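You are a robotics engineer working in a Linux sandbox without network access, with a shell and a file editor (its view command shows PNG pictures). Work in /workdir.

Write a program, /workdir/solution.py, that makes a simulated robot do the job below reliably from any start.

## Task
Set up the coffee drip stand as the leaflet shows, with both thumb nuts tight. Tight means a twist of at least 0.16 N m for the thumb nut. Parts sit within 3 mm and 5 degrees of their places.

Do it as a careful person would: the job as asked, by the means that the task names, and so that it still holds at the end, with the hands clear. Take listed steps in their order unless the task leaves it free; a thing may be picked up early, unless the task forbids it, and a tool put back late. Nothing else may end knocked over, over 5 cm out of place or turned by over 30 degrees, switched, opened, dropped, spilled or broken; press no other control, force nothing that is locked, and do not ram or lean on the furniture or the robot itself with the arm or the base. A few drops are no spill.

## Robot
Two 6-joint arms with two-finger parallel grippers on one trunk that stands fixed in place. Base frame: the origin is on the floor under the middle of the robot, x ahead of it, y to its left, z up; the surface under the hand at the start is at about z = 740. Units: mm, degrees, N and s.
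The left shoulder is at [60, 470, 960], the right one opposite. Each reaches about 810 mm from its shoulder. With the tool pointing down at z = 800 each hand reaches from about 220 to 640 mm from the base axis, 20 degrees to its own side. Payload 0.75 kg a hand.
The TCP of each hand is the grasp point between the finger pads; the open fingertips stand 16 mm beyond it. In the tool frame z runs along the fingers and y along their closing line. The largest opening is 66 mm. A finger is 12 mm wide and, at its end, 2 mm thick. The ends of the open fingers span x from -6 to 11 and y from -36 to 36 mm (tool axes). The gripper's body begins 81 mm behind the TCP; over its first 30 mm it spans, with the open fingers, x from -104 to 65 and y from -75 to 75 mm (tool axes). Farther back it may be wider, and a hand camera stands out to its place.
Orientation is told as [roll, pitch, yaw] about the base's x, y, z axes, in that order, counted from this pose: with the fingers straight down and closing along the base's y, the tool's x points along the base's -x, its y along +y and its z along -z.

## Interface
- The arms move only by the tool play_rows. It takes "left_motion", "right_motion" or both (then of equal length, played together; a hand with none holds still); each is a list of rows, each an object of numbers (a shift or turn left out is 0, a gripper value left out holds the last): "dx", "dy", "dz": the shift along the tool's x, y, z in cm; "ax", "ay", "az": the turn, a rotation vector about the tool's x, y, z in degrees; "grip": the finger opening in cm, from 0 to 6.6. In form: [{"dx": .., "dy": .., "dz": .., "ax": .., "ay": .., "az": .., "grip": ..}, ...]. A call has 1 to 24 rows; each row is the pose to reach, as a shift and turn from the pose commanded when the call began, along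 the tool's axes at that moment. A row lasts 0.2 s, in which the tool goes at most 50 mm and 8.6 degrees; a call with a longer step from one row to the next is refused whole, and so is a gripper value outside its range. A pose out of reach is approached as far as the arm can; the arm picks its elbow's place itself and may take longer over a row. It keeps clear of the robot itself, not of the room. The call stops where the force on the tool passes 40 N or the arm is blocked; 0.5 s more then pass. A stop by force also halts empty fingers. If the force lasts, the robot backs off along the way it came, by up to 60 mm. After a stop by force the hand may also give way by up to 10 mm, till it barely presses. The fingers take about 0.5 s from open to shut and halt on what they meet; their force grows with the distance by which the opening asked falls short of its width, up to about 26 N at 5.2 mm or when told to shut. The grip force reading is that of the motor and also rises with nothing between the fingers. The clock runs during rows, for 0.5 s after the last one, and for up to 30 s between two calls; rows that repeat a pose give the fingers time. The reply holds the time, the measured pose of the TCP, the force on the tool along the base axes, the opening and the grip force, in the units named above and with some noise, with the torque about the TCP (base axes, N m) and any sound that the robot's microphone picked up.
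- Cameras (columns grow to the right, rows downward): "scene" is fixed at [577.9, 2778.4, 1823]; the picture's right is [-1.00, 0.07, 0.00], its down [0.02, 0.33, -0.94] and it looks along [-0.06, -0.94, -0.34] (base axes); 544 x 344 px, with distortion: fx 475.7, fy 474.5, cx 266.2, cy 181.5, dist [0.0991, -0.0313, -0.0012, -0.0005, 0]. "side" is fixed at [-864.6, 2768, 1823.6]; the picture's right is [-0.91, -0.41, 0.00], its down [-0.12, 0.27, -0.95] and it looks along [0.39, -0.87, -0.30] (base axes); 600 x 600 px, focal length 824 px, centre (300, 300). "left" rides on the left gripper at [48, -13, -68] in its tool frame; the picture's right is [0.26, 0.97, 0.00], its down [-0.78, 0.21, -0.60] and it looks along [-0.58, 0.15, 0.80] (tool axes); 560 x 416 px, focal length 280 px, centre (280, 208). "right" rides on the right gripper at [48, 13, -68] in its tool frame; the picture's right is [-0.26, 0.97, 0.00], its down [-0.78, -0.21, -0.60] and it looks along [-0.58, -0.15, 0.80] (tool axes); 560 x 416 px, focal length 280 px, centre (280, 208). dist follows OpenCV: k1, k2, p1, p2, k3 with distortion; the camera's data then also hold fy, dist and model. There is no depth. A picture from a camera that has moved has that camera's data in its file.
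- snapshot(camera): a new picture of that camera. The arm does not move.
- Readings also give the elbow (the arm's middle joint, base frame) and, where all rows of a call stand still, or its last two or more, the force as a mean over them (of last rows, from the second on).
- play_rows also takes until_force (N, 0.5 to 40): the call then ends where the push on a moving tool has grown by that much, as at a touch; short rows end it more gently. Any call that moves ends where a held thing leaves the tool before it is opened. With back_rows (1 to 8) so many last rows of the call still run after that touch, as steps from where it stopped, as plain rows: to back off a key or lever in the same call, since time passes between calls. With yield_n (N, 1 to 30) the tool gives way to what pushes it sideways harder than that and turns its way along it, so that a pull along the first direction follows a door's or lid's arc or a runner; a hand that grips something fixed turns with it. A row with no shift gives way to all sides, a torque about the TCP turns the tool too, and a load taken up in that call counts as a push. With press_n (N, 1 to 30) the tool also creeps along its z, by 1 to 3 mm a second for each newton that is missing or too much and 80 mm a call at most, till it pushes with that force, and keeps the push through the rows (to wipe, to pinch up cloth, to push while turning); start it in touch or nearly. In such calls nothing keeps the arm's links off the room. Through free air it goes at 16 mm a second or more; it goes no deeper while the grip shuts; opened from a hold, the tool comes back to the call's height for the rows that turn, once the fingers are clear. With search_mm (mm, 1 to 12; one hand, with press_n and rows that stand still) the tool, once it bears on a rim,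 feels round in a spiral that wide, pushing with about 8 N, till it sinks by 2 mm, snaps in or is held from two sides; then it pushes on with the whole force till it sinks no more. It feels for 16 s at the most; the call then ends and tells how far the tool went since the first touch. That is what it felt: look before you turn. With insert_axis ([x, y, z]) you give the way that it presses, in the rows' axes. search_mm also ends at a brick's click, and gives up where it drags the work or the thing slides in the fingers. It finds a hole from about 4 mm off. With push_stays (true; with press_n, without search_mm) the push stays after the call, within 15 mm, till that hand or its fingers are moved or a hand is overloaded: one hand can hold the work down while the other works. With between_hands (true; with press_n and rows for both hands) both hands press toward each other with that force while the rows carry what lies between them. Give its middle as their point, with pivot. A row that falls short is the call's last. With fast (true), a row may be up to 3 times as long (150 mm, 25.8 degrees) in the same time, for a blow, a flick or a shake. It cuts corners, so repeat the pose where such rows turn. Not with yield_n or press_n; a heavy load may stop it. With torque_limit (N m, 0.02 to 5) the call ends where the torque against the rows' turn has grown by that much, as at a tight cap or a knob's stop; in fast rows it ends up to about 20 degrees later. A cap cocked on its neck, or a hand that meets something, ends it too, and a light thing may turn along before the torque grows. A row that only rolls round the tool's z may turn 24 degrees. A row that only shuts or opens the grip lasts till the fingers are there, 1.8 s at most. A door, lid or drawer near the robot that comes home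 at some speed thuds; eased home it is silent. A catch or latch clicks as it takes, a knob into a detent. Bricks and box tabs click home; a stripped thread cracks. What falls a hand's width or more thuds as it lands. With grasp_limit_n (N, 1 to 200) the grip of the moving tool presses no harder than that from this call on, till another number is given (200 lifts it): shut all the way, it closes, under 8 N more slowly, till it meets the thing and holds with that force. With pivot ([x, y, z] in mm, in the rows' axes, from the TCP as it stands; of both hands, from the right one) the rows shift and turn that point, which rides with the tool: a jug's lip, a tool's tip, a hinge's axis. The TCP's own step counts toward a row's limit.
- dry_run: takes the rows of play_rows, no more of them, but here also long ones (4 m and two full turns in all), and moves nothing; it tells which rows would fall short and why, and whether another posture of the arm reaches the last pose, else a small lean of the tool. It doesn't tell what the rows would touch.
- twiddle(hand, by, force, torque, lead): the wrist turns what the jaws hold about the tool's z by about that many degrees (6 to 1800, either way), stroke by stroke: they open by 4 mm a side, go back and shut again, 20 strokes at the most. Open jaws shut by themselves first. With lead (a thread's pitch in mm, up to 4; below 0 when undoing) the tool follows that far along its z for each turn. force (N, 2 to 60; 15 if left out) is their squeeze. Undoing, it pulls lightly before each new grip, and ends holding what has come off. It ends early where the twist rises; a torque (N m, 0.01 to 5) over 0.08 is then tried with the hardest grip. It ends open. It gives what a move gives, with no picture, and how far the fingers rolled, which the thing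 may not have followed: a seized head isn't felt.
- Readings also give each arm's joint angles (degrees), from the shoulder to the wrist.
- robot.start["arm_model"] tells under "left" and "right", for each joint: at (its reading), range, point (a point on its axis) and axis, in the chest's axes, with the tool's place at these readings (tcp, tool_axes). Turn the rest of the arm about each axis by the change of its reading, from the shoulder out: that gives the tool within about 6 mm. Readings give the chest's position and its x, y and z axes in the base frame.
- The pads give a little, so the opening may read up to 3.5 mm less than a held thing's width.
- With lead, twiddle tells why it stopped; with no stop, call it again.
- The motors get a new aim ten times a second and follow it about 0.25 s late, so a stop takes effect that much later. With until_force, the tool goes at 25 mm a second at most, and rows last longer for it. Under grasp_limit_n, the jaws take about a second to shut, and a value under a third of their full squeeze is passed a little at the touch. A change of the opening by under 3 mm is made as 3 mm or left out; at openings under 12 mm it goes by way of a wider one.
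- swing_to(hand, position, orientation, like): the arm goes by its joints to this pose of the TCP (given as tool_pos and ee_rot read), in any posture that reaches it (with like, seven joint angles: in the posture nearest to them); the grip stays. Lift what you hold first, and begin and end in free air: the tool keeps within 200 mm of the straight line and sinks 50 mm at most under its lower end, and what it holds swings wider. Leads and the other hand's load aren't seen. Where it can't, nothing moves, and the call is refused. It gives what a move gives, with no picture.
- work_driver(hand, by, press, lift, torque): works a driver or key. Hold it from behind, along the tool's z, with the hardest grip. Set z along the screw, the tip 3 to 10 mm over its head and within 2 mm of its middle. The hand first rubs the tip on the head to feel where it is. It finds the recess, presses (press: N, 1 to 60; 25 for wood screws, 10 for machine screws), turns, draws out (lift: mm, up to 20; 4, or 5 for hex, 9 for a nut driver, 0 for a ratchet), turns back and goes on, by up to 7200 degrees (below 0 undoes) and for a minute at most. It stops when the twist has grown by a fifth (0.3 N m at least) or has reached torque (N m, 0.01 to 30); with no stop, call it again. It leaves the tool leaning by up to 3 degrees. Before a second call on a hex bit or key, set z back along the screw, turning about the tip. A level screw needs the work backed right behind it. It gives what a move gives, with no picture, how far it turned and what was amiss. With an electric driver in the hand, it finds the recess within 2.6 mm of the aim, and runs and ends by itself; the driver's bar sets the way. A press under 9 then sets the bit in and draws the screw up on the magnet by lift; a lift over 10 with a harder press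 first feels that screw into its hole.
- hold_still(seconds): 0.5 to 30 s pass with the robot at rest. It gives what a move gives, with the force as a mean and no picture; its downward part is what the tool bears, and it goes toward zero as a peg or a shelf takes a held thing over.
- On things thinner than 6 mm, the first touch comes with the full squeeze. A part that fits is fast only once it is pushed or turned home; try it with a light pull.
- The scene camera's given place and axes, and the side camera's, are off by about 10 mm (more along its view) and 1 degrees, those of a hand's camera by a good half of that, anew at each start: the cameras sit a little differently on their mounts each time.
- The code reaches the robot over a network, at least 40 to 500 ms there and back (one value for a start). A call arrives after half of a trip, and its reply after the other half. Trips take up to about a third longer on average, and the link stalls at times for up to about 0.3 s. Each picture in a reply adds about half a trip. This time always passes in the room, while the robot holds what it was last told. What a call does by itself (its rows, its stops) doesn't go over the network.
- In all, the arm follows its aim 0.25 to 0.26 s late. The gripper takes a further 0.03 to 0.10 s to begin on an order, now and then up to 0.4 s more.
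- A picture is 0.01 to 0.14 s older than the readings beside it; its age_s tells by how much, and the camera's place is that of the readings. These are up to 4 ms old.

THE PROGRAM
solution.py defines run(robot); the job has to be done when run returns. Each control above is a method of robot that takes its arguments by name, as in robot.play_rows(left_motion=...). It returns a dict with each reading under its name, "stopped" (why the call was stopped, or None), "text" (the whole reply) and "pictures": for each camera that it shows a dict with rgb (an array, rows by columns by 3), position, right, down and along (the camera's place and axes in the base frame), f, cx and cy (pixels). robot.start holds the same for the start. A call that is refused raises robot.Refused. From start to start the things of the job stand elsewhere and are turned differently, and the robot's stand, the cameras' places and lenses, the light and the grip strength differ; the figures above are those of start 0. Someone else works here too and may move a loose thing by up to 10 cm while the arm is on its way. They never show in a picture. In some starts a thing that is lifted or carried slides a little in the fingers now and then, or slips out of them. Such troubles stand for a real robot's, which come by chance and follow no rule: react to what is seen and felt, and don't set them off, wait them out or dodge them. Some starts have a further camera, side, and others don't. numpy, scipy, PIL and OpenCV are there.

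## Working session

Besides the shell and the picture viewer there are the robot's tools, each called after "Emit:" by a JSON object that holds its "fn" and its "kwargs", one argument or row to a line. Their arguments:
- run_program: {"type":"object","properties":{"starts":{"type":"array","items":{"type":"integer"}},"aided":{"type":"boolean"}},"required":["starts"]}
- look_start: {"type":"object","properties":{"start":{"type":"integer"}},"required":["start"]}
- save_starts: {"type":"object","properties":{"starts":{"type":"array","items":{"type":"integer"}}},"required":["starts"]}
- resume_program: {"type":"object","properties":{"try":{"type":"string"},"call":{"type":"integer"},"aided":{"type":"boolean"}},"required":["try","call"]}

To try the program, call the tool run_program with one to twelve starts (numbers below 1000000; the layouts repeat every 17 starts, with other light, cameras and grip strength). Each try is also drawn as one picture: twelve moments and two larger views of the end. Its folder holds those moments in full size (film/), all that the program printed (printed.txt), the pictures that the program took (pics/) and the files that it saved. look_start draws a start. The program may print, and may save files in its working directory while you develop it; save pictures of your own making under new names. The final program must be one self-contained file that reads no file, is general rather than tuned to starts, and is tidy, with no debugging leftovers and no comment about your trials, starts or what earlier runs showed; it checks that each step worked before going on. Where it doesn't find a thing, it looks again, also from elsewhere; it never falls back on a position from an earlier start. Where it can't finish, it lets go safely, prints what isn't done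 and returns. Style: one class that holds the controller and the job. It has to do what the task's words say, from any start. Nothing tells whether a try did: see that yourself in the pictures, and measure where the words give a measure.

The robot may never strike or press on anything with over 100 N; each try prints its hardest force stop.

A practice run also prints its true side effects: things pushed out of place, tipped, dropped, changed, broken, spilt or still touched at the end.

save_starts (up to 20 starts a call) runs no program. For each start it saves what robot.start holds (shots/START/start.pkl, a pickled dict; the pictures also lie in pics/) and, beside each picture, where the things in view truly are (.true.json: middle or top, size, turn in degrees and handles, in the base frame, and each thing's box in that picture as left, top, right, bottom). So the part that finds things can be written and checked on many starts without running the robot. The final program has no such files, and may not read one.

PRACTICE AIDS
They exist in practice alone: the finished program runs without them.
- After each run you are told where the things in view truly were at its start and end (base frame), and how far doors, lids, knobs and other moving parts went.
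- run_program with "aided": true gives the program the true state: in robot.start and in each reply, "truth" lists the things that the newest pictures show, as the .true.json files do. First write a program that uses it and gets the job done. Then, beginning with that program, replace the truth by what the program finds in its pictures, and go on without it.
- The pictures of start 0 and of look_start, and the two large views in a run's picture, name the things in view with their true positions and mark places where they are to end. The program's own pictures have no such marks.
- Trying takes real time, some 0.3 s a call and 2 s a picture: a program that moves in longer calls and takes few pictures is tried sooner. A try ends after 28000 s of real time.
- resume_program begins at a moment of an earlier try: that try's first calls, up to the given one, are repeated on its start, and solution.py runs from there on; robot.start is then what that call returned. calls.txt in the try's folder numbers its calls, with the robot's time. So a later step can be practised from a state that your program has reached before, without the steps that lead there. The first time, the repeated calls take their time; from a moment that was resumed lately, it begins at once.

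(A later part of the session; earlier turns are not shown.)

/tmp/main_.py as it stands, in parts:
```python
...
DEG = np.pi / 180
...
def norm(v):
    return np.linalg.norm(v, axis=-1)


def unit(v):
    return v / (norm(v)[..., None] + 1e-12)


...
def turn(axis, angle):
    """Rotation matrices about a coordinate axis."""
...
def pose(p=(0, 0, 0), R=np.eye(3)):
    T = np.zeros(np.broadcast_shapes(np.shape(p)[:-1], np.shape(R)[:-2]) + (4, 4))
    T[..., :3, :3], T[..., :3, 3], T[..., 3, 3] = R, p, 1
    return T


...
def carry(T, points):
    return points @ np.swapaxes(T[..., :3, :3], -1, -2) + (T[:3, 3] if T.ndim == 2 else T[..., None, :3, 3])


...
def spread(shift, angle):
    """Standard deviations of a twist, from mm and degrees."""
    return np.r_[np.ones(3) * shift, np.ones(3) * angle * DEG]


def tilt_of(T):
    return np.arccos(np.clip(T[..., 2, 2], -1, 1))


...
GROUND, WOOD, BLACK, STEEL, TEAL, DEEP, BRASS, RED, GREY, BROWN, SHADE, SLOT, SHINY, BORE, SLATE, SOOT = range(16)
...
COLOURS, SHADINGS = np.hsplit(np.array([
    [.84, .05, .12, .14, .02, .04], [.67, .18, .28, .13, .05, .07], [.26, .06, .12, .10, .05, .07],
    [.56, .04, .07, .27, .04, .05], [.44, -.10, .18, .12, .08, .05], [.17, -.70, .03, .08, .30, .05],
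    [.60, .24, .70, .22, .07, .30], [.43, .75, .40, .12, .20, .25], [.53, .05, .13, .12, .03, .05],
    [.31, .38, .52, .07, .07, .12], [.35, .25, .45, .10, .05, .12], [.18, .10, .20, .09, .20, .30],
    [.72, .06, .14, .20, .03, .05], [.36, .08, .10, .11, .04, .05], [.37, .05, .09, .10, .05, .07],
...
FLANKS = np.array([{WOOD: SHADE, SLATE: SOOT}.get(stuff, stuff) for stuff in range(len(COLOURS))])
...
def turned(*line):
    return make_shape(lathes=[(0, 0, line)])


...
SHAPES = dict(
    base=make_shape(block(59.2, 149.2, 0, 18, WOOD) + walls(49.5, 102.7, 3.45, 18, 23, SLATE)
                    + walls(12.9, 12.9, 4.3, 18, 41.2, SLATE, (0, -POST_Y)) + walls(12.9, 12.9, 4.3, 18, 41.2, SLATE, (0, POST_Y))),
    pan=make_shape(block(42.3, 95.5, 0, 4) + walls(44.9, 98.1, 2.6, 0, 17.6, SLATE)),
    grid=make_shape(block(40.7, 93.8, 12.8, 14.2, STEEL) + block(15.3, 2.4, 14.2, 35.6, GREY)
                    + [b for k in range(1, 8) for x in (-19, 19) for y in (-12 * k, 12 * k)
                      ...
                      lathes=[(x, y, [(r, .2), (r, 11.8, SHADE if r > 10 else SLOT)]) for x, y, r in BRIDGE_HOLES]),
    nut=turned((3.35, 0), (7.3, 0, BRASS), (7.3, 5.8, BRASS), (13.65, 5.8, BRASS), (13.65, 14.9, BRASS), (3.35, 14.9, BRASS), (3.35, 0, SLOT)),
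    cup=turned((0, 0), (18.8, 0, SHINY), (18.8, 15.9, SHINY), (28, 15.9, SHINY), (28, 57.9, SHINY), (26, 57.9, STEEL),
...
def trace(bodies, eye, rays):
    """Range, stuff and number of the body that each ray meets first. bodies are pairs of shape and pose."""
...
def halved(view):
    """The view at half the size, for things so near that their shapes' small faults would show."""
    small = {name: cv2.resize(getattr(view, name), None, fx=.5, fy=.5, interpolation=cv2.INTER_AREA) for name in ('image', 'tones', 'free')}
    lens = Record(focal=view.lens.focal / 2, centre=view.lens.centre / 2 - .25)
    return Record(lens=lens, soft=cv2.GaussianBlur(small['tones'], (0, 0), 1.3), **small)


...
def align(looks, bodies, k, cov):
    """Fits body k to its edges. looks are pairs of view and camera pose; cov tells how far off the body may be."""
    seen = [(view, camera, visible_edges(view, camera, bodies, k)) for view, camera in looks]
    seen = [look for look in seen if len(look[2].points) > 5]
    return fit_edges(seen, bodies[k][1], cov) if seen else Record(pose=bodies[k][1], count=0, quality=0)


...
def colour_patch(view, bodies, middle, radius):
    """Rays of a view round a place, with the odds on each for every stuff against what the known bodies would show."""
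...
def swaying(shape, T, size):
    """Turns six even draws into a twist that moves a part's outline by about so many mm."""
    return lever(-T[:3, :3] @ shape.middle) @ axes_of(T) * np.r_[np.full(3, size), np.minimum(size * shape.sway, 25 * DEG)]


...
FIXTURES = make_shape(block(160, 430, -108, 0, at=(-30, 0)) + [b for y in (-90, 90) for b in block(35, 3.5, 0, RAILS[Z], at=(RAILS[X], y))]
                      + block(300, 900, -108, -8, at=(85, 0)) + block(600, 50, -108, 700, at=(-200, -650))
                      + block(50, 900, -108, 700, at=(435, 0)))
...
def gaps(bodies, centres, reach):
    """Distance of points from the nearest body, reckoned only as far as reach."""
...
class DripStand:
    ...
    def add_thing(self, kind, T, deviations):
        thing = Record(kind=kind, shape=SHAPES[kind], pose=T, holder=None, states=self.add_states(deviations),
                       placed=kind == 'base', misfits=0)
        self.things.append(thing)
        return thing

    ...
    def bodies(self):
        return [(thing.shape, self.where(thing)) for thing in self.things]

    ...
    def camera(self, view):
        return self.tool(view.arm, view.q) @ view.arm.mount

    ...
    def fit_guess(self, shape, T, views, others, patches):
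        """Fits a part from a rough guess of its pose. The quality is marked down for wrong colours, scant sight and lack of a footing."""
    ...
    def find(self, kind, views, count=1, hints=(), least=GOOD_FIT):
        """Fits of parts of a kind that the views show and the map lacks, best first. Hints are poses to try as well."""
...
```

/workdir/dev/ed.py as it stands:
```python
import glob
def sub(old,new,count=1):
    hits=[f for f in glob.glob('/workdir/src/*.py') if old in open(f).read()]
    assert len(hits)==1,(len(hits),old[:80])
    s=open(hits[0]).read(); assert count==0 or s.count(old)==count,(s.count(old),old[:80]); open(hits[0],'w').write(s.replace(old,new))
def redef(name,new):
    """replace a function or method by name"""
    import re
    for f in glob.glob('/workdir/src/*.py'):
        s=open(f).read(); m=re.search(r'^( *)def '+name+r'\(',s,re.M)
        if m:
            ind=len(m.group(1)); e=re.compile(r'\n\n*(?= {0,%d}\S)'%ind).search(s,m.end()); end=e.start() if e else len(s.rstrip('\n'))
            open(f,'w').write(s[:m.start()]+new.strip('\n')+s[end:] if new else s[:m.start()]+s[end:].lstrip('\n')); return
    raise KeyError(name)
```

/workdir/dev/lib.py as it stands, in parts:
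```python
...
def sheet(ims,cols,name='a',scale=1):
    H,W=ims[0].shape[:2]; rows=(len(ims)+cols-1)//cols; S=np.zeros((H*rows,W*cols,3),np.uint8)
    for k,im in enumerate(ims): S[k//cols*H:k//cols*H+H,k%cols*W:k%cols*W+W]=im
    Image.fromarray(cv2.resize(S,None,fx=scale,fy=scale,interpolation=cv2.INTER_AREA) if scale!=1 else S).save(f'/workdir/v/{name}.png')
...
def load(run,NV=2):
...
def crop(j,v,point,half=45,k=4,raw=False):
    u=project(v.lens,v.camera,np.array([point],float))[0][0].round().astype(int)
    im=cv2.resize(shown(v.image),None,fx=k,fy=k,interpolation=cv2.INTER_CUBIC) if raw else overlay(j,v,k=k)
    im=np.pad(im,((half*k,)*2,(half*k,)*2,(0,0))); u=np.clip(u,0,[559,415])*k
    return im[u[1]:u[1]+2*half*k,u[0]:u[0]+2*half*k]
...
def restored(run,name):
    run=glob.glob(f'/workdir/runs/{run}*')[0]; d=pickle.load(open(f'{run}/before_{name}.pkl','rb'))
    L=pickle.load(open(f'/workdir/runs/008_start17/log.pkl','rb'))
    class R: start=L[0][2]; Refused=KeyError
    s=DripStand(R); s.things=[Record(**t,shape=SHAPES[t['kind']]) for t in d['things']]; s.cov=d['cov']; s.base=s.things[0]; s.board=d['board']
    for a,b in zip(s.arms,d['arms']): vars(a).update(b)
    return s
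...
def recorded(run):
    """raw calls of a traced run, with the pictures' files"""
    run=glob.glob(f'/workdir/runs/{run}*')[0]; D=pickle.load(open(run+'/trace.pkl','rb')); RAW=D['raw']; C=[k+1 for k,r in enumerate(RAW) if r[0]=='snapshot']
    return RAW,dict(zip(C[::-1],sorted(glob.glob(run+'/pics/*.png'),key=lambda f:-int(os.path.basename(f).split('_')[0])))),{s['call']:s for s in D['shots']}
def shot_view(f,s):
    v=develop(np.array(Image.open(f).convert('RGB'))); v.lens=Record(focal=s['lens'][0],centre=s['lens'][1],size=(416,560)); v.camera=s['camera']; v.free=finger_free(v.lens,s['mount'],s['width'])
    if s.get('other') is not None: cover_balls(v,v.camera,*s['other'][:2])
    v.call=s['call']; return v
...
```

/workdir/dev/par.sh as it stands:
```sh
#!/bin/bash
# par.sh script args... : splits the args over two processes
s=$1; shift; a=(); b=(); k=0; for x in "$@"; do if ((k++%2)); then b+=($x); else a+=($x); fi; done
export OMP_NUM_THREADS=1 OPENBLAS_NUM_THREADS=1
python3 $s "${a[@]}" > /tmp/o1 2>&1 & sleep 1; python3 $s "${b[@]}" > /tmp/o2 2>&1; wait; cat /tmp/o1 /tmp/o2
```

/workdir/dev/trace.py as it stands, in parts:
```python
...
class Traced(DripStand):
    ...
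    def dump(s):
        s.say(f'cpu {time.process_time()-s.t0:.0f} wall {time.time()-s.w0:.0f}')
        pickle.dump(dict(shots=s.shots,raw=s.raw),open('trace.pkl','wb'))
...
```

```bash
cd /workdir && cat > dev/t18.py <<'E'
exec(open('/workdir/dev/lib.py').read())
ims=[]
for run,c in [('024_start121',390),('024_start123',376),('024_start130',392),('023_start103',409),('023_start106',532),('023_start113',528),('024_start121',401),('024_start121',407)]:
    RAW,PIC,S=recorded(run); s=S[c]; v=shot_view(PIC[c],s); v.small=halved(v)
    B=[(SHAPES[t[0]],t[1]) for t in s['things']]
    ks=[k for k,t in enumerate(s['things']) if t[0]=='nut']
    if c==401: B.append((SHAPES['nut'],S[390]['things'][[k for k,t in enumerate(S[390]['things']) if t[0]=='nut' and t[1][2,3]<800][0]][1])); ks=[len(B)-1]
    k=min(ks,key=lambda k:norm(B[k][1][:3,3]-v.camera[:3,3]))
    about=swaying(SHAPES['nut'],B[k][1],2)
    f=align([(v,v.camera)],B,k,about@about.T); g=align([(v.small,v.camera)],B,k,about@about.T)
    tr=[t for t in s['truth'] if 'nut' in t['name']]
    print(run,c,f'd {norm(B[k][1][:3,3]-v.camera[:3,3]):.0f} full {f.quality:.2f} {f.count:.0f} half {g.quality:.2f} {g.count:.0f}',carry(B[k][1],SHAPES['nut'].middle),tilt_of(B[k][1])/DEG,tilt_of(f.pose)/DEG,tilt_of(g.pose)/DEG,[(t['centre'],t['tilt']) for t in tr])
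    B[k]=B[k][0],f.pose
    ims.append(crop(Record(things=B,bodies=lambda:B),v,carry(B[k][1],SHAPES['nut'].middle),40,4))
sheet(ims,4)
E
python3 dev/t18.py
```

```text
024_start121 390 d 147 full 0.36 73 half 0.52 63 [361.97 161.28 748.44] 11.671344762688097 11.942035929013445 11.318750269260148 [([560.0, -164.0, 922.0], 0), ([360.0, 163.0, 749.0], 11)]
024_start123 376 d 127 full 0.38 73 half 0.46 54 [317.31 300.9  754.21] 92.47813916001631 89.29764836556892 89.91375761213371 [([308.0, 303.0, 754.0], 90), ([582.0, 356.0, 749.0], 10)]
024_start130 392 d 78 full 0.00 0 half 0.00 0 [506.04  -7.26 921.85] 0.08610260048487658 0.08610260048487658 0.08610260048487658 [([510.0, -5.0, 922.0], 0), ([422.0, 3.0, 755.0], 0)]
023_start103 409 d 140 full 0.38 68 half 0.56 63 [361.16 257.58 746.16] 8.9402784695843 10.417242058106101 9.489876486390514 [([461.0, 15.0, 755.0], 0), ([361.0, 256.0, 749.0], 11)]
023_start106 532 d 140 full 0.40 70 half 0.53 44 [317.8  301.13 753.9 ] 90.43262460219267 89.70976440260556 90.11308544072546 [([308.0, 303.0, 754.0], 90), ([582.0, 356.0, 749.0], 10)]
023_start113 528 d 83 full 0.00 0 half 0.00 0 [506.43  -7.7  921.78] 0.023962960543813885 0.023962960543813885 0.023962960543813885 [([510.0, -5.0, 922.0], 0), ([422.0, 5.0, 755.0], 0)]
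024_start121 401 d 193 full 0.56 68 half 0.87 48 [361.97 161.28 748.44] 11.671344762688097 11.143099315771499 14.478292518082815 [([560.0, -164.0, 922.0], 0), ([360.0, 163.0, 749.0], 11)]
024_start121 407 d 135 full 0.58 79 half 0.73 65 [361.74 161.55 751.07] 155.0844225315722 154.38456008654268 154.35577738562645 [([560.0, -164.0, 922.0], 0), ([360.0, 163.0, 749.0], 11)]
```

View /workdir/v/a.png

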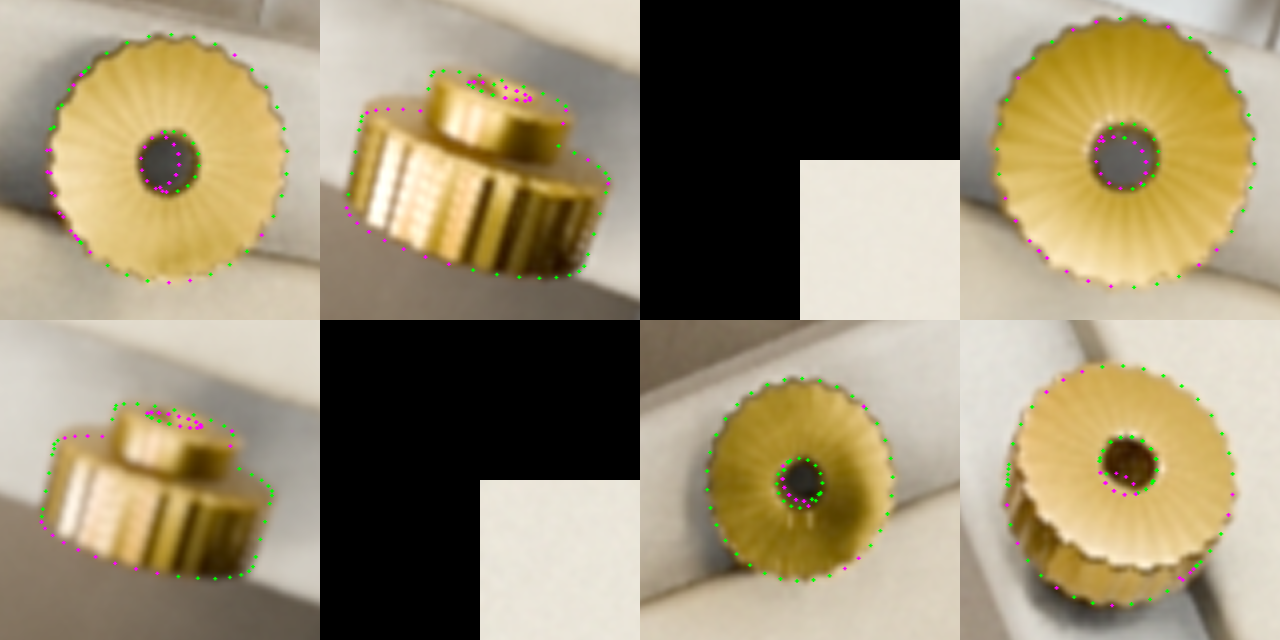

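```bash
cd /workdir && cat dev/t12.py; grep -c 'EXAMINE nut' runs/02[1-4]_*/log.txt | grep -v ':0'; nproc
```

```text
"""t12.py run kind calls : the finder on recorded views, with the map of the last one"""
exec(open('/workdir/dev/lib.py').read())
run,kind=sys.argv[1:3]; calls=[int(c) for c in sys.argv[3:]]
RAW,PIC,S=recorded(run); j=restored(run,'pan'); j.things=[]
for k,T,q in S[calls[-1]]['things']:
    t=j.add_thing(k,T,spread(1,1)); t.placed=k=='base' or T[2,3]>762
j.base=j.things[0]; V=[shot_view(PIC[c],S[c]) for c in calls]
print([(t['centre'],t['tilt']) for t in S[calls[0]]['truth'] or [] if KIND.get(t['name'])==kind])
for W in [[v] for v in V]+[V]:
    t0=time.time(); F=j.find(kind,W,1,least=.2); print([v.call for v in W],[(round(f.quality,2),carry(f.pose,f.shape.middle),round(tilt_of(f.pose)/DEG)) for f in F],f'{time.time()-t0:.0f}s')
for f in F: j.add_thing(kind,f.pose,spread(1,1))
sheet([overlay(j,v) for v in V],min(3,len(V)))
runs/021_start100/log.txt:2
runs/021_start101/log.txt:1
runs/021_start87/log.txt:1
runs/021_start89/log.txt:2
runs/021_start91/log.txt:6
runs/021_start95/log.txt:1
runs/021_start97/log.txt:1
runs/023_start103/log.txt:2
runs/023_start104/log.txt:1
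runs/023_start106/log.txt:5
runs/023_start107/log.txt:2
runs/023_start108/log.txt:41
runs/023_start111/log.txt:1
runs/023_start112/log.txt:1
runs/023_start113/log.txt:1
runs/023_start114/log.txt:1
runs/023_start117/log.txt:1
runs/023_start118/log.txt:1
runs/024_start121/log.txt:3
runs/024_start123/log.txt:4
runs/024_start125/log.txt:1
runs/024_start127/log.txt:1
runs/024_start130/log.txt:1
runs/024_start135/log.txt:1
runs/024_start140/log.txt:3
runs/024_start142/log.txt:1
runs/024_start159/log.txt:3
2
```

```bash
cd /workdir && cat > dev/mk_nuts.py <<'E'
exec(open('/workdir/dev/lib.py').read())
import re
TR,LK=[],[]
for run in sorted(glob.glob('/workdir/runs/02[1-4]_start*')):
    name=os.path.basename(run)
    if not os.path.exists(run+'/trace.pkl'): continue
    RAW,PIC,S=recorded(name+'/'[:0]) if 0 else recorded(name)
    if glob.glob(f'/workdir/runs/{name}*')[0]!=run: continue
    L=open(run+'/log.txt').read().split('\n'); n=0
    for i,l in enumerate(L):
        if 'EXAMINE nut' in l and n<5:
            cs=[int(x.split()[0]) for x in L[i+1:i+12] if ' look ' in x][:3]
            at=np.array([float(x) for x in re.search(r'\[(.*)\]',l).group(1).split()])
            if len(cs)<3 or any(c not in S for c in cs): continue
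            tr=[t for t in S[cs[-1]]['truth'] or [] if 'nut' in t['name'] and norm(np.array(t['centre'])-at)<25]
            if tr: n+=1; TR.append((name,[(c,PIC[c],S[c]) for c in cs],tr[0]))
        if '?nut:' in l:
            c=int(l.split()[0])
            if c in S:
                for k,t in enumerate(S[c]['things']):
                    if t[0]=='nut' and t[2] is not None and t[1][2,3]<790:
                        tr=[u for u in S[c]['truth'] or [] if 'nut' in u['name'] and norm(np.array(u['centre'])-t[1][:3,3])<22]
                        if tr and abs(tr[0]['tilt']-tilt_of(t[1])/DEG)<12: LK.append((name,c,PIC[c],S[c],k,tr[0]))
print(len(TR),len(LK)); pickle.dump((TR,LK),open('/workdir/dev/nutset.pkl','wb'))
for n,v,t in TR: print(n,v[0][0],t['centre'],t['tilt'])
E
python3 dev/mk_nuts.py
```

```text
52 231
021_start100 52 [314.0, 151.0, 753.0] 61
021_start100 368 [339.0, 15.0, 755.0] 0
021_start101 65 [363.0, 374.0, 751.0] 46
021_start87 77 [360.0, 163.0, 749.0] 11
021_start89 65 [582.0, 356.0, 749.0] 10
021_start89 77 [308.0, 303.0, 754.0] 90
021_start91 65 [414.0, 148.0, 753.0] 59
021_start91 202 [414.0, 148.0, 752.0] 55
021_start91 655 [414.0, 148.0, 752.0] 50
021_start91 715 [511.0, 219.0, 755.0] 180
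021_start91 750 [439.0, -57.0, 762.0] 90
021_start95 52 [313.0, 349.0, 751.0] 47
021_start97 52 [363.0, 309.0, 752.0] 49
023_start103 64 [361.0, 256.0, 749.0] 11
023_start103 417 [361.0, 256.0, 749.0] 11
023_start104 77 [360.0, 163.0, 749.0] 11
023_start106 65 [582.0, 356.0, 749.0] 10
023_start106 77 [308.0, 303.0, 754.0] 90
023_start106 541 [308.0, 303.0, 754.0] 90
023_start106 573 [371.0, 65.0, 755.0] 0
023_start106 608 [367.0, -99.0, 762.0] 90
023_start107 52 [311.0, 316.0, 749.0] 11
023_start107 724 [413.0, -34.0, 755.0] 0
023_start108 65 [413.0, 148.0, 753.0] 59
023_start108 548 [413.0, 148.0, 752.0] 56
023_start108 587 [413.0, 148.0, 752.0] 56
023_start108 698 [445.0, -29.0, 762.0] 90
023_start108 3019 [566.0, -144.0, 776.0] 38
023_start111 443 [362.0, 242.0, 755.0] 0
023_start112 52 [313.0, 349.0, 751.0] 47
023_start113 538 [422.0, 5.0, 755.0] 0
023_start114 52 [363.0, 309.0, 752.0] 49
023_start117 52 [314.0, 151.0, 753.0] 61
023_start118 65 [363.0, 374.0, 751.0] 46
024_start121 77 [360.0, 163.0, 749.0] 11
024_start121 398 [360.0, 163.0, 749.0] 11
024_start121 479 [416.0, -72.0, 762.0] 90
024_start123 65 [582.0, 356.0, 749.0] 10
024_start123 77 [308.0, 303.0, 754.0] 90
024_start123 385 [308.0, 303.0, 754.0] 90
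024_start123 418 [398.0, 58.0, 755.0] 0
024_start125 65 [414.0, 148.0, 753.0] 59
024_start127 64 [311.0, 217.0, 749.0] 11
024_start130 403 [422.0, 3.0, 755.0] 0
024_start135 65 [363.0, 374.0, 751.0] 46
024_start140 65 [582.0, 356.0, 749.0] 10
024_start140 77 [308.0, 303.0, 754.0] 90
024_start140 461 [374.0, 95.0, 755.0] 0
024_start142 65 [414.0, 148.0, 753.0] 59
024_start159 65 [413.0, 148.0, 753.0] 59
024_start159 239 [524.0, 194.0, 755.0] 0
024_start159 579 [529.0, -12.0, 755.0] 0
```

```bash
cd /workdir && cat > dev/t19.py <<'E'
exec(open('/workdir/dev/lib.py').read())
TR,LK=pickle.load(open('/workdir/dev/nutset.pkl','rb'))
COLOURS=np.vstack([COLOURS,COLOURS[BRASS]]); SHADINGS=np.vstack([SHADINGS,SHADINGS[BRASS]]); GILT=len(COLOURS)-1; FLANKS=np.r_[FLANKS,GILT]
V=dict(A=SHAPES['nut'],
 B=turned((0,7),(3.35,7,SLOT),(3.35,0,SLOT),(7.3,0,BRASS),(7.3,5.8,BRASS),(13.65,5.8,BRASS),(13.65,14.9,BRASS),(3.35,14.9,BRASS),(3.35,7,SLOT)),
 C=turned((0,7),(3.35,7,SLOT),(3.35,0,SLOT),(7.3,0,BRASS),(7.3,5.8,GILT),(13.65,5.8,BRASS),(13.65,14.9,GILT),(3.35,14.9,BRASS),(3.35,7,SLOT)))
R={}
for name,c,f,s,k,tr in LK[::int(sys.argv[1])]:
    v=shot_view(f,s); v.small=halved(v); B=[(SHAPES[t[0]],t[1]) for t in s['things']]; T=B[k][1]; d=norm(carry(T,SHAPES['nut'].middle)-v.camera[:3,3])
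    for n,sh in V.items():
        about=swaying(sh,T,1.5)
        for res,w in (('full',v),('half',v.small)):
            B[k]=sh,T; a=align([(w,v.camera)],B,k,about@about.T)
            B[k]=sh,T@pose([0,0,20.7],turn(X,np.pi)); b=align([(w,v.camera)],B,k,about@about.T)
            R.setdefault((n,res),[]).append((d,a.quality,b.quality,a.count,abs(tilt_of(a.pose)/DEG-tr['tilt']),tr['tilt']))
for key,r in R.items():
    r=np.array(r)
    for lo,hi in ((0,125),(125,200),(200,400)):
        x=r[(r[:,0]>lo)&(r[:,0]<=hi)&(r[:,3]>12)]
        if len(x): print(key,lo,len(x),'q',np.percentile(x[:,1],[2,10,50]),'margin',np.percentile(x[:,1]-x[:,2],[5,25,50]),'count',np.median(x[:,3]).round(),'tilt err',np.percentile(x[:,4],[50,90]))
E
time python3 dev/t19.py 1
```

```text
('A', 'full') 0 99 q [0.36 0.46 0.66] margin [-0.13  0.1   0.26] count 62.0 tilt err [1.22 2.42]
('A', 'full') 125 117 q [0.31 0.42 0.71] margin [-0.13  0.09  0.24] count 62.0 tilt err [1.49 2.76]
('A', 'full') 200 13 q [0.47 0.53 0.76] margin [-0.01  0.06  0.16] count 34.0 tilt err [0.91 4.69]
('A', 'half') 0 99 q [0.42 0.54 0.81] margin [-0.1   0.14  0.29] count 53.0 tilt err [0.94 2.69]
('A', 'half') 125 115 q [0.3  0.51 0.82] margin [-0.09  0.12  0.27] count 45.0 tilt err [1.02 2.35]
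('A', 'half') 200 10 q [0.51 0.58 0.72] margin [-0.02  0.19  0.21] count 16.0 tilt err [0.55 2.34]
('B', 'full') 0 99 q [0.46 0.54 0.66] margin [-0.08  0.12  0.23] count 61.0 tilt err [1.3  3.11]
('B', 'full') 125 117 q [0.43 0.54 0.71] margin [-0.06  0.11  0.2 ] count 61.0 tilt err [1.49 2.55]
('B', 'full') 200 13 q [0.47 0.53 0.78] margin [0.01 0.1  0.12] count 34.0 tilt err [0.91 4.65]
('B', 'half') 0 99 q [0.57 0.65 0.8 ] margin [-0.06  0.2   0.26] count 53.0 tilt err [1.1  2.65]
('B', 'half') 125 115 q [0.5  0.58 0.82] margin [-0.06  0.15  0.23] count 45.0 tilt err [1.07 2.84]
('B', 'half') 200 10 q [0.51 0.58 0.72] margin [0.04 0.15 0.24] count 16.0 tilt err [0.42 2.34]
('C', 'full') 0 99 q [0.46 0.52 0.66] margin [-0.07  0.16  0.23] count 63.0 tilt err [1.33 3.  ]
('C', 'full') 125 117 q [0.42 0.55 0.71] margin [-0.06  0.11  0.21] count 63.0 tilt err [1.52 2.56]
('C', 'full') 200 13 q [0.45 0.54 0.78] margin [0.03 0.07 0.13] count 36.0 tilt err [0.96 4.24]
('C', 'half') 0 99 q [0.56 0.65 0.8 ] margin [-0.05  0.21  0.27] count 55.0 tilt err [1.07 2.46]
('C', 'half') 125 115 q [0.51 0.58 0.82] margin [-0.06  0.16  0.24] count 47.0 tilt err [1.14 2.84]
('C', 'half') 200 10 q [0.52 0.6  0.72] margin [0.05 0.15 0.23] count 16.0 tilt err [0.54 2.27]
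real	0m44.056s
user	0m44.975s
sys	0m1.132s
```

```bash
cd /workdir && cat > dev/t20.py <<'E'
exec(open('/workdir/dev/lib.py').read())
TR,LK=pickle.load(open('/workdir/dev/nutset.pkl','rb'))
for i in map(int,sys.argv[1:]):
    name,shots,tr=TR[i]; j=restored(name,'pan'); j.things=[]
    for k,T,q in shots[-1][2]['things']:
        if k=='nut' and norm(T[:3,3]-tr['centre'])<25: continue
        t=j.add_thing(k,T,spread(1,1)); t.placed=k=='base' or T[2,3]>762
    j.base=j.things[0]; V=[shot_view(f,s) for c,f,s in shots]; t0=time.time()
    for v in V: v.small=halved(v)
    F=[f for f in j.find('nut',V,2,least=.2) if norm(f.pose[:3,3]-tr['centre'])<25]
    print(f'{i:2d}',name,tr['centre'],tr['tilt'],*[(round(float(f.quality),2),round(tilt_of(f.pose)/DEG),'BAD' if abs(tilt_of(f.pose)/DEG-tr['tilt'])>10 else '') for f in F] or ['NONE'],f'{time.time()-t0:.0f}s',flush=True)
E
time bash dev/par.sh dev/t20.py $(seq 0 51) | sort -n > /tmp/A.txt
python3 - <<'E'
exec(open('dev/ed.py').read())
sub("""    nut=turned((3.35, 0), (7.3, 0, BRASS), (7.3, 5.8, BRASS), (13.65, 5.8, BRASS), (13.65, 14.9, BRASS), (3.35, 14.9, BRASS), (3.35, 0, SLOT)),""",
"""    nut=turned((0, 7), (3.35, 7, SLOT), (3.35, 0, SLOT), (7.3, 0, BRASS), (7.3, 5.8, BRASS), (13.65, 5.8, BRASS), (13.65, 14.9, BRASS),
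               (3.35, 14.9, BRASS), (3.35, 7, SLOT)),""")
E
time bash dev/par.sh dev/t20.py $(seq 0 51) | sort -n > /tmp/B.txt; paste <(cut -c1-85 /tmp/A.txt) <(sed 's/.*\] [0-9]* //' /tmp/B.txt)
```

```text
 0 021_start100 [314.0, 151.0, 753.0] 61 (0.77, 61, '') 2s	(0.76, 61, '') 3s
 1 021_start100 [339.0, 15.0, 755.0] 0 (0.67, 7, '') 7s	(0.72, 171, 'BAD') 2s
 2 021_start101 [363.0, 374.0, 751.0] 46 (0.79, 45, '') 6s	(0.77, 46, '') 6s
 3 021_start87 [360.0, 163.0, 749.0] 11 (0.58, 170, 'BAD') 6s	(0.7, 10, '') 1s
 4 021_start89 [582.0, 356.0, 749.0] 10 (0.75, 12, '') 1s	(0.8, 12, '') 1s
 5 021_start89 [308.0, 303.0, 754.0] 90 (0.63, 91, '') 1s	(0.63, 91, '') 1s
 6 021_start91 [414.0, 148.0, 753.0] 59 (0.78, 60, '') 6s	(0.77, 60, '') 6s
 7 021_start91 [414.0, 148.0, 752.0] 55 (0.74, 56, '') 6s	(0.74, 56, '') 6s
 8 021_start91 [414.0, 148.0, 752.0] 50 (0.77, 50, '') 6s	(0.75, 50, '') 6s
 9 021_start91 [511.0, 219.0, 755.0] 180 (0.66, 178, '') 2s	(0.74, 177, '') 2s
10 021_start91 [439.0, -57.0, 762.0] 90 (0.6, 89, '') 7s	(0.6, 89, '') 7s
11 021_start95 [313.0, 349.0, 751.0] 47 (0.76, 47, '') 1s	(0.76, 47, '') 1s
12 021_start97 [363.0, 309.0, 752.0] 49 (0.75, 50, '') 1s	(0.76, 50, '') 1s
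13 023_start103 [361.0, 256.0, 749.0] 11 (0.63, 1, 'BAD') 7s	(0.72, 8, '') 2s
14 023_start103 [361.0, 256.0, 749.0] 11 (0.56, 171, 'BAD') 6s	(0.71, 7, '') 1s
15 023_start104 [360.0, 163.0, 749.0] 11 (0.57, 172, 'BAD') 7s	(0.76, 8, '') 1s
16 023_start106 [582.0, 356.0, 749.0] 10 (0.69, 10, '') 1s	(0.76, 12, '') 1s
17 023_start106 [308.0, 303.0, 754.0] 90 (0.63, 90, '') 1s	(0.63, 90, '') 1s
18 023_start106 [308.0, 303.0, 754.0] 90 (0.64, 91, '') 1s	(0.64, 91, '') 1s
19 023_start106 [371.0, 65.0, 755.0] 0 (0.62, 173, 'BAD') 2s	(0.72, 172, 'BAD') 1s
20 023_start106 [367.0, -99.0, 762.0] 90 (0.63, 90, '') 2s	(0.63, 90, '') 1s
21 023_start107 [311.0, 316.0, 749.0] 11 (0.62, 170, 'BAD') 6s	(0.72, 10, '') 1s
22 023_start107 [413.0, -34.0, 755.0] 0 (0.68, 3, '') 2s	(0.78, 3, '') 1s
23 023_start108 [413.0, 148.0, 753.0] 59 (0.76, 60, '') 6s	(0.76, 60, '') 6s
24 023_start108 [413.0, 148.0, 752.0] 56 (0.74, 57, '') 6s	(0.74, 57, '') 6s
25 023_start108 [413.0, 148.0, 752.0] 56 (0.74, 57, '') 6s	(0.74, 57, '') 6s
26 023_start108 [445.0, -29.0, 762.0] 90 (0.57, 90, '') 6s	(0.64, 90, '') 1s
27 023_start108 [566.0, -144.0, 776.0] 38 (0.7, 33, '') 2s	(0.68, 34, '') 1s
28 023_start111 [362.0, 242.0, 755.0] 0 (0.62, 5, '') 6s	(0.73, 2, '') 1s
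29 023_start112 [313.0, 349.0, 751.0] 47 (0.77, 48, '') 1s	(0.77, 48, '') 1s
30 023_start113 [422.0, 5.0, 755.0] 0 (0.71, 6, '') 1s	(0.75, 1, '') 1s
31 023_start114 [363.0, 309.0, 752.0] 49 (0.79, 50, '') 1s	(0.79, 50, '') 1s
32 023_start117 [314.0, 151.0, 753.0] 61 (0.76, 61, '') 7s	(0.76, 61, '') 7s
33 023_start118 [363.0, 374.0, 751.0] 46 (0.74, 46, '') 6s	(0.73, 47, '') 6s
34 024_start121 [360.0, 163.0, 749.0] 11 (0.63, 13, '') 6s	(0.72, 9, '') 1s
35 024_start121 [360.0, 163.0, 749.0] 11 (0.6, 172, 'BAD') 6s	(0.73, 171, 'BAD') 1s
36 024_start121 [416.0, -72.0, 762.0] 90 (0.67, 89, '') 2s	(0.67, 89, '') 2s
37 024_start123 [582.0, 356.0, 749.0] 10 (0.7, 12, '') 1s	(0.8, 11, '') 1s
38 024_start123 [308.0, 303.0, 754.0] 90 (0.62, 91, '') 1s	(0.62, 91, '') 1s
39 024_start123 [308.0, 303.0, 754.0] 90 (0.63, 90, '') 6s	(0.68, 91, '') 6s
40 024_start123 [398.0, 58.0, 755.0] 0 (0.67, 7, '') 5s	(0.71, 173, 'BAD') 1s
41 024_start125 [414.0, 148.0, 753.0] 59 (0.74, 60, '') 6s	(0.74, 60, '') 6s
42 024_start127 [311.0, 217.0, 749.0] 11 (0.6, 11, '') 6s	(0.73, 7, '') 1s
43 024_start130 [422.0, 3.0, 755.0] 0 (0.74, 3, '') 2s	(0.73, 2, '') 2s
44 024_start135 [363.0, 374.0, 751.0] 46 (0.72, 46, '') 6s	(0.72, 46, '') 6s
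45 024_start140 [582.0, 356.0, 749.0] 10 (0.68, 11, '') 1s	(0.78, 9, '') 1s
46 024_start140 [308.0, 303.0, 754.0] 90 (0.7, 90, '') 1s	(0.7, 90, '') 1s
47 024_start140 [374.0, 95.0, 755.0] 0 (0.64, 4, '') 3s	(0.7, 1, '') 1s
48 024_start142 [414.0, 148.0, 753.0] 59 (0.8, 60, '') 7s	(0.8, 60, '') 6s
49 024_start159 [413.0, 148.0, 753.0] 59 (0.79, 60, '') 8s	(0.79, 60, '') 7s
50 024_start159 [524.0, 194.0, 755.0] 0 (0.62, 170, 'BAD') 7s	(0.72, 15, 'BAD') 2s
51 024_start159 [529.0, -12.0, 755.0] 0 (0.79, 3, '') 2s	(0.78, 2, '') 2s
real	1m55.362s
user	3m41.585s
sys	0m1.912s

real	1m19.805s
user	2m33.597s
sys	0m0.966s
```

```bash
cd /workdir && cat > dev/t21.py <<'E'
exec(open('/workdir/dev/lib.py').read())
TR,LK=pickle.load(open('/workdir/dev/nutset.pkl','rb'))
COLOURS=np.vstack([COLOURS,COLOURS[BRASS]]); SHADINGS=np.vstack([SHADINGS,SHADINGS[BRASS]]); GILT=len(COLOURS)-1; FLANKS=np.r_[FLANKS,GILT]
VAR=dict(B=SHAPES['nut'],C=turned((0,7),(3.35,7,SLOT),(3.35,0,SLOT),(7.3,0,BRASS),(7.3,5.8,GILT),(13.65,5.8,BRASS),(13.65,14.9,GILT),(3.35,14.9,BRASS),(3.35,7,SLOT)))
for i in map(int,sys.argv[1:]):
    name,shots,tr=TR[i]
    if 20<tr['tilt']<170: continue
    j=restored(name,'pan'); j.things=[]
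    for k,T,q in shots[-1][2]['things']:
        if k=='nut' and norm(T[:3,3]-tr['centre'])<25: continue
        t=j.add_thing(k,T,spread(1,1)); t.placed=k=='base' or T[2,3]>762
    j.base=j.things[0]; V=[shot_view(f,s) for c,f,s in shots]; t0=time.time()
    F=[f for f in j.find('nut',V,2,least=.2) if norm(f.pose[:3,3]-tr['centre'])<25][0]
    flip=pose([0,0,20.7],turn(X,np.pi)); up=F.pose if tilt_of(F.pose)<1.5 else F.pose@flip; out=[]
    for n,sh in VAR.items():
        patches=[colour_patch(v,j.bodies(),carry(up,sh.middle),40) for v in V]
        for T in (up,up@flip):
            f=j.fit_guess(sh,T,V,j.bodies(),patches); gap=gaps([(FIXTURES,j.board)],carry(f.pose,sh.points),40).min()
            out.append(f'{f.quality:.2f}/{f.count:.0f}/{tilt_of(f.pose)/DEG:3.0f}/{gap:4.1f}')
        out.append('|')
    print(f'{i:2d} {tr["tilt"]:3d}',*out,np.int32([np.degrees(np.arccos(unit(v.camera[:3,3]-up[:3,3])[2])) for v in V]),flush=True)
E
time bash dev/par.sh dev/t21.py $(seq 0 51) | sort -n
```

```text
 1   0 0.72/194/  9/-1.1 0.73/188/170/ 3.0 | 0.72/195/  9/-1.1 0.72/193/170/ 3.0 | [13 13 13]
 3  11 0.69/187/ 12/-0.8 0.66/191/169/-1.2 | 0.69/191/ 12/-0.7 0.65/195/170/-1.2 | [13 13 14]
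 4  10 0.80/181/ 13/-2.4 0.75/188/173/-2.9 | 0.79/188/ 13/-2.3 0.73/196/173/-2.9 | [ 8 13 12]
 9 180 0.65/185/  2/-6.5 0.74/184/177/-1.7 | 0.66/188/  3/-6.3 0.73/194/177/-1.6 | [12 12 11]
13  11 0.69/191/  9/-0.9 0.64/188/168/-1.3 | 0.69/194/  9/-0.9 0.63/193/168/-1.3 | [13 13 13]
14  11 0.70/188/  8/-0.8 0.66/186/171/-1.3 | 0.70/192/  8/-0.7 0.65/193/171/-1.3 | [13 13 13]
15  11 0.77/189/  9/-0.2 0.71/189/171/-0.5 | 0.76/194/  9/-0.2 0.70/195/171/-0.5 | [12 12 12]
16  10 0.77/180/ 12/-1.4 0.72/189/172/-3.8 | 0.77/187/ 13/-1.3 0.69/196/172/-3.8 | [13 12 12]
19   0 0.71/192/  8/-2.5 0.73/192/172/ 1.8 | 0.71/194/  8/-2.6 0.72/198/172/ 1.8 | [12 12 13]
21  11 0.71/200/  4/ 0.2 0.68/198/172/-1.5 | 0.71/197/  5/ 0.2 0.67/191/171/-0.8 | [9 9 8]
22   0 0.76/177/  2/-1.5 0.63/191/171/ 0.2 | 0.76/184/  2/-1.5 0.61/201/171/ 0.1 | [17 37 13]
28   0 0.73/184/  2/-1.1 0.69/185/173/ 2.0 | 0.72/189/  2/-1.1 0.68/194/173/ 2.0 | [13 14 13]
30   0 0.75/181/  1/-0.9 0.63/183/172/ 1.7 | 0.74/187/  1/-0.9 0.61/193/172/ 1.7 | [32 17 17]
34  11 0.71/188/ 10/-0.4 0.66/193/170/-0.5 | 0.71/189/ 10/-0.3 0.65/197/170/-0.5 | [13 13 13]
35  11 0.68/193/ 14/-1.3 0.71/191/169/-0.9 | 0.68/197/ 11/-1.2 0.70/196/169/-0.9 | [13 13 13]
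37  10 0.79/176/ 12/-2.0 0.72/186/173/-2.9 | 0.79/183/ 12/-2.0 0.69/195/173/-2.9 | [ 9 13 13]
40   0 0.69/185/  6/-1.7 0.71/189/173/ 2.8 | 0.70/189/  5/-1.6 0.69/199/173/ 2.9 | [27 14 14]
42  11 0.73/189/ 10/-0.9 0.66/187/170/-1.5 | 0.72/192/ 10/-0.9 0.66/192/171/-1.4 | [12 12 13]
43   0 0.73/179/  3/-0.8 0.59/180/170/ 1.6 | 0.73/186/  3/-0.8 0.56/194/171/ 1.8 | [23 37 18]
45  10 0.81/176/ 10/-1.2 0.74/184/174/-2.9 | 0.80/183/ 10/-1.2 0.72/192/173/-2.9 | [ 9 13 13]
47   0 0.69/181/  3/-0.3 0.62/193/172/ 2.0 | 0.69/186/  3/-0.3 0.63/201/172/ 1.9 | [13 14 13]
50   0 0.70/203/ 15/-1.4 0.63/194/169/ 1.3 | 0.70/207/ 15/-1.5 0.63/200/169/ 1.4 | [14 14 14]
51   0 0.79/171/  3/-1.2 0.56/168/167/ 1.7 | 0.79/180/  3/-1.2 0.53/183/167/ 1.7 | [36 27 31]
real	0m31.705s
user	0m52.811s
sys	0m1.570s
```

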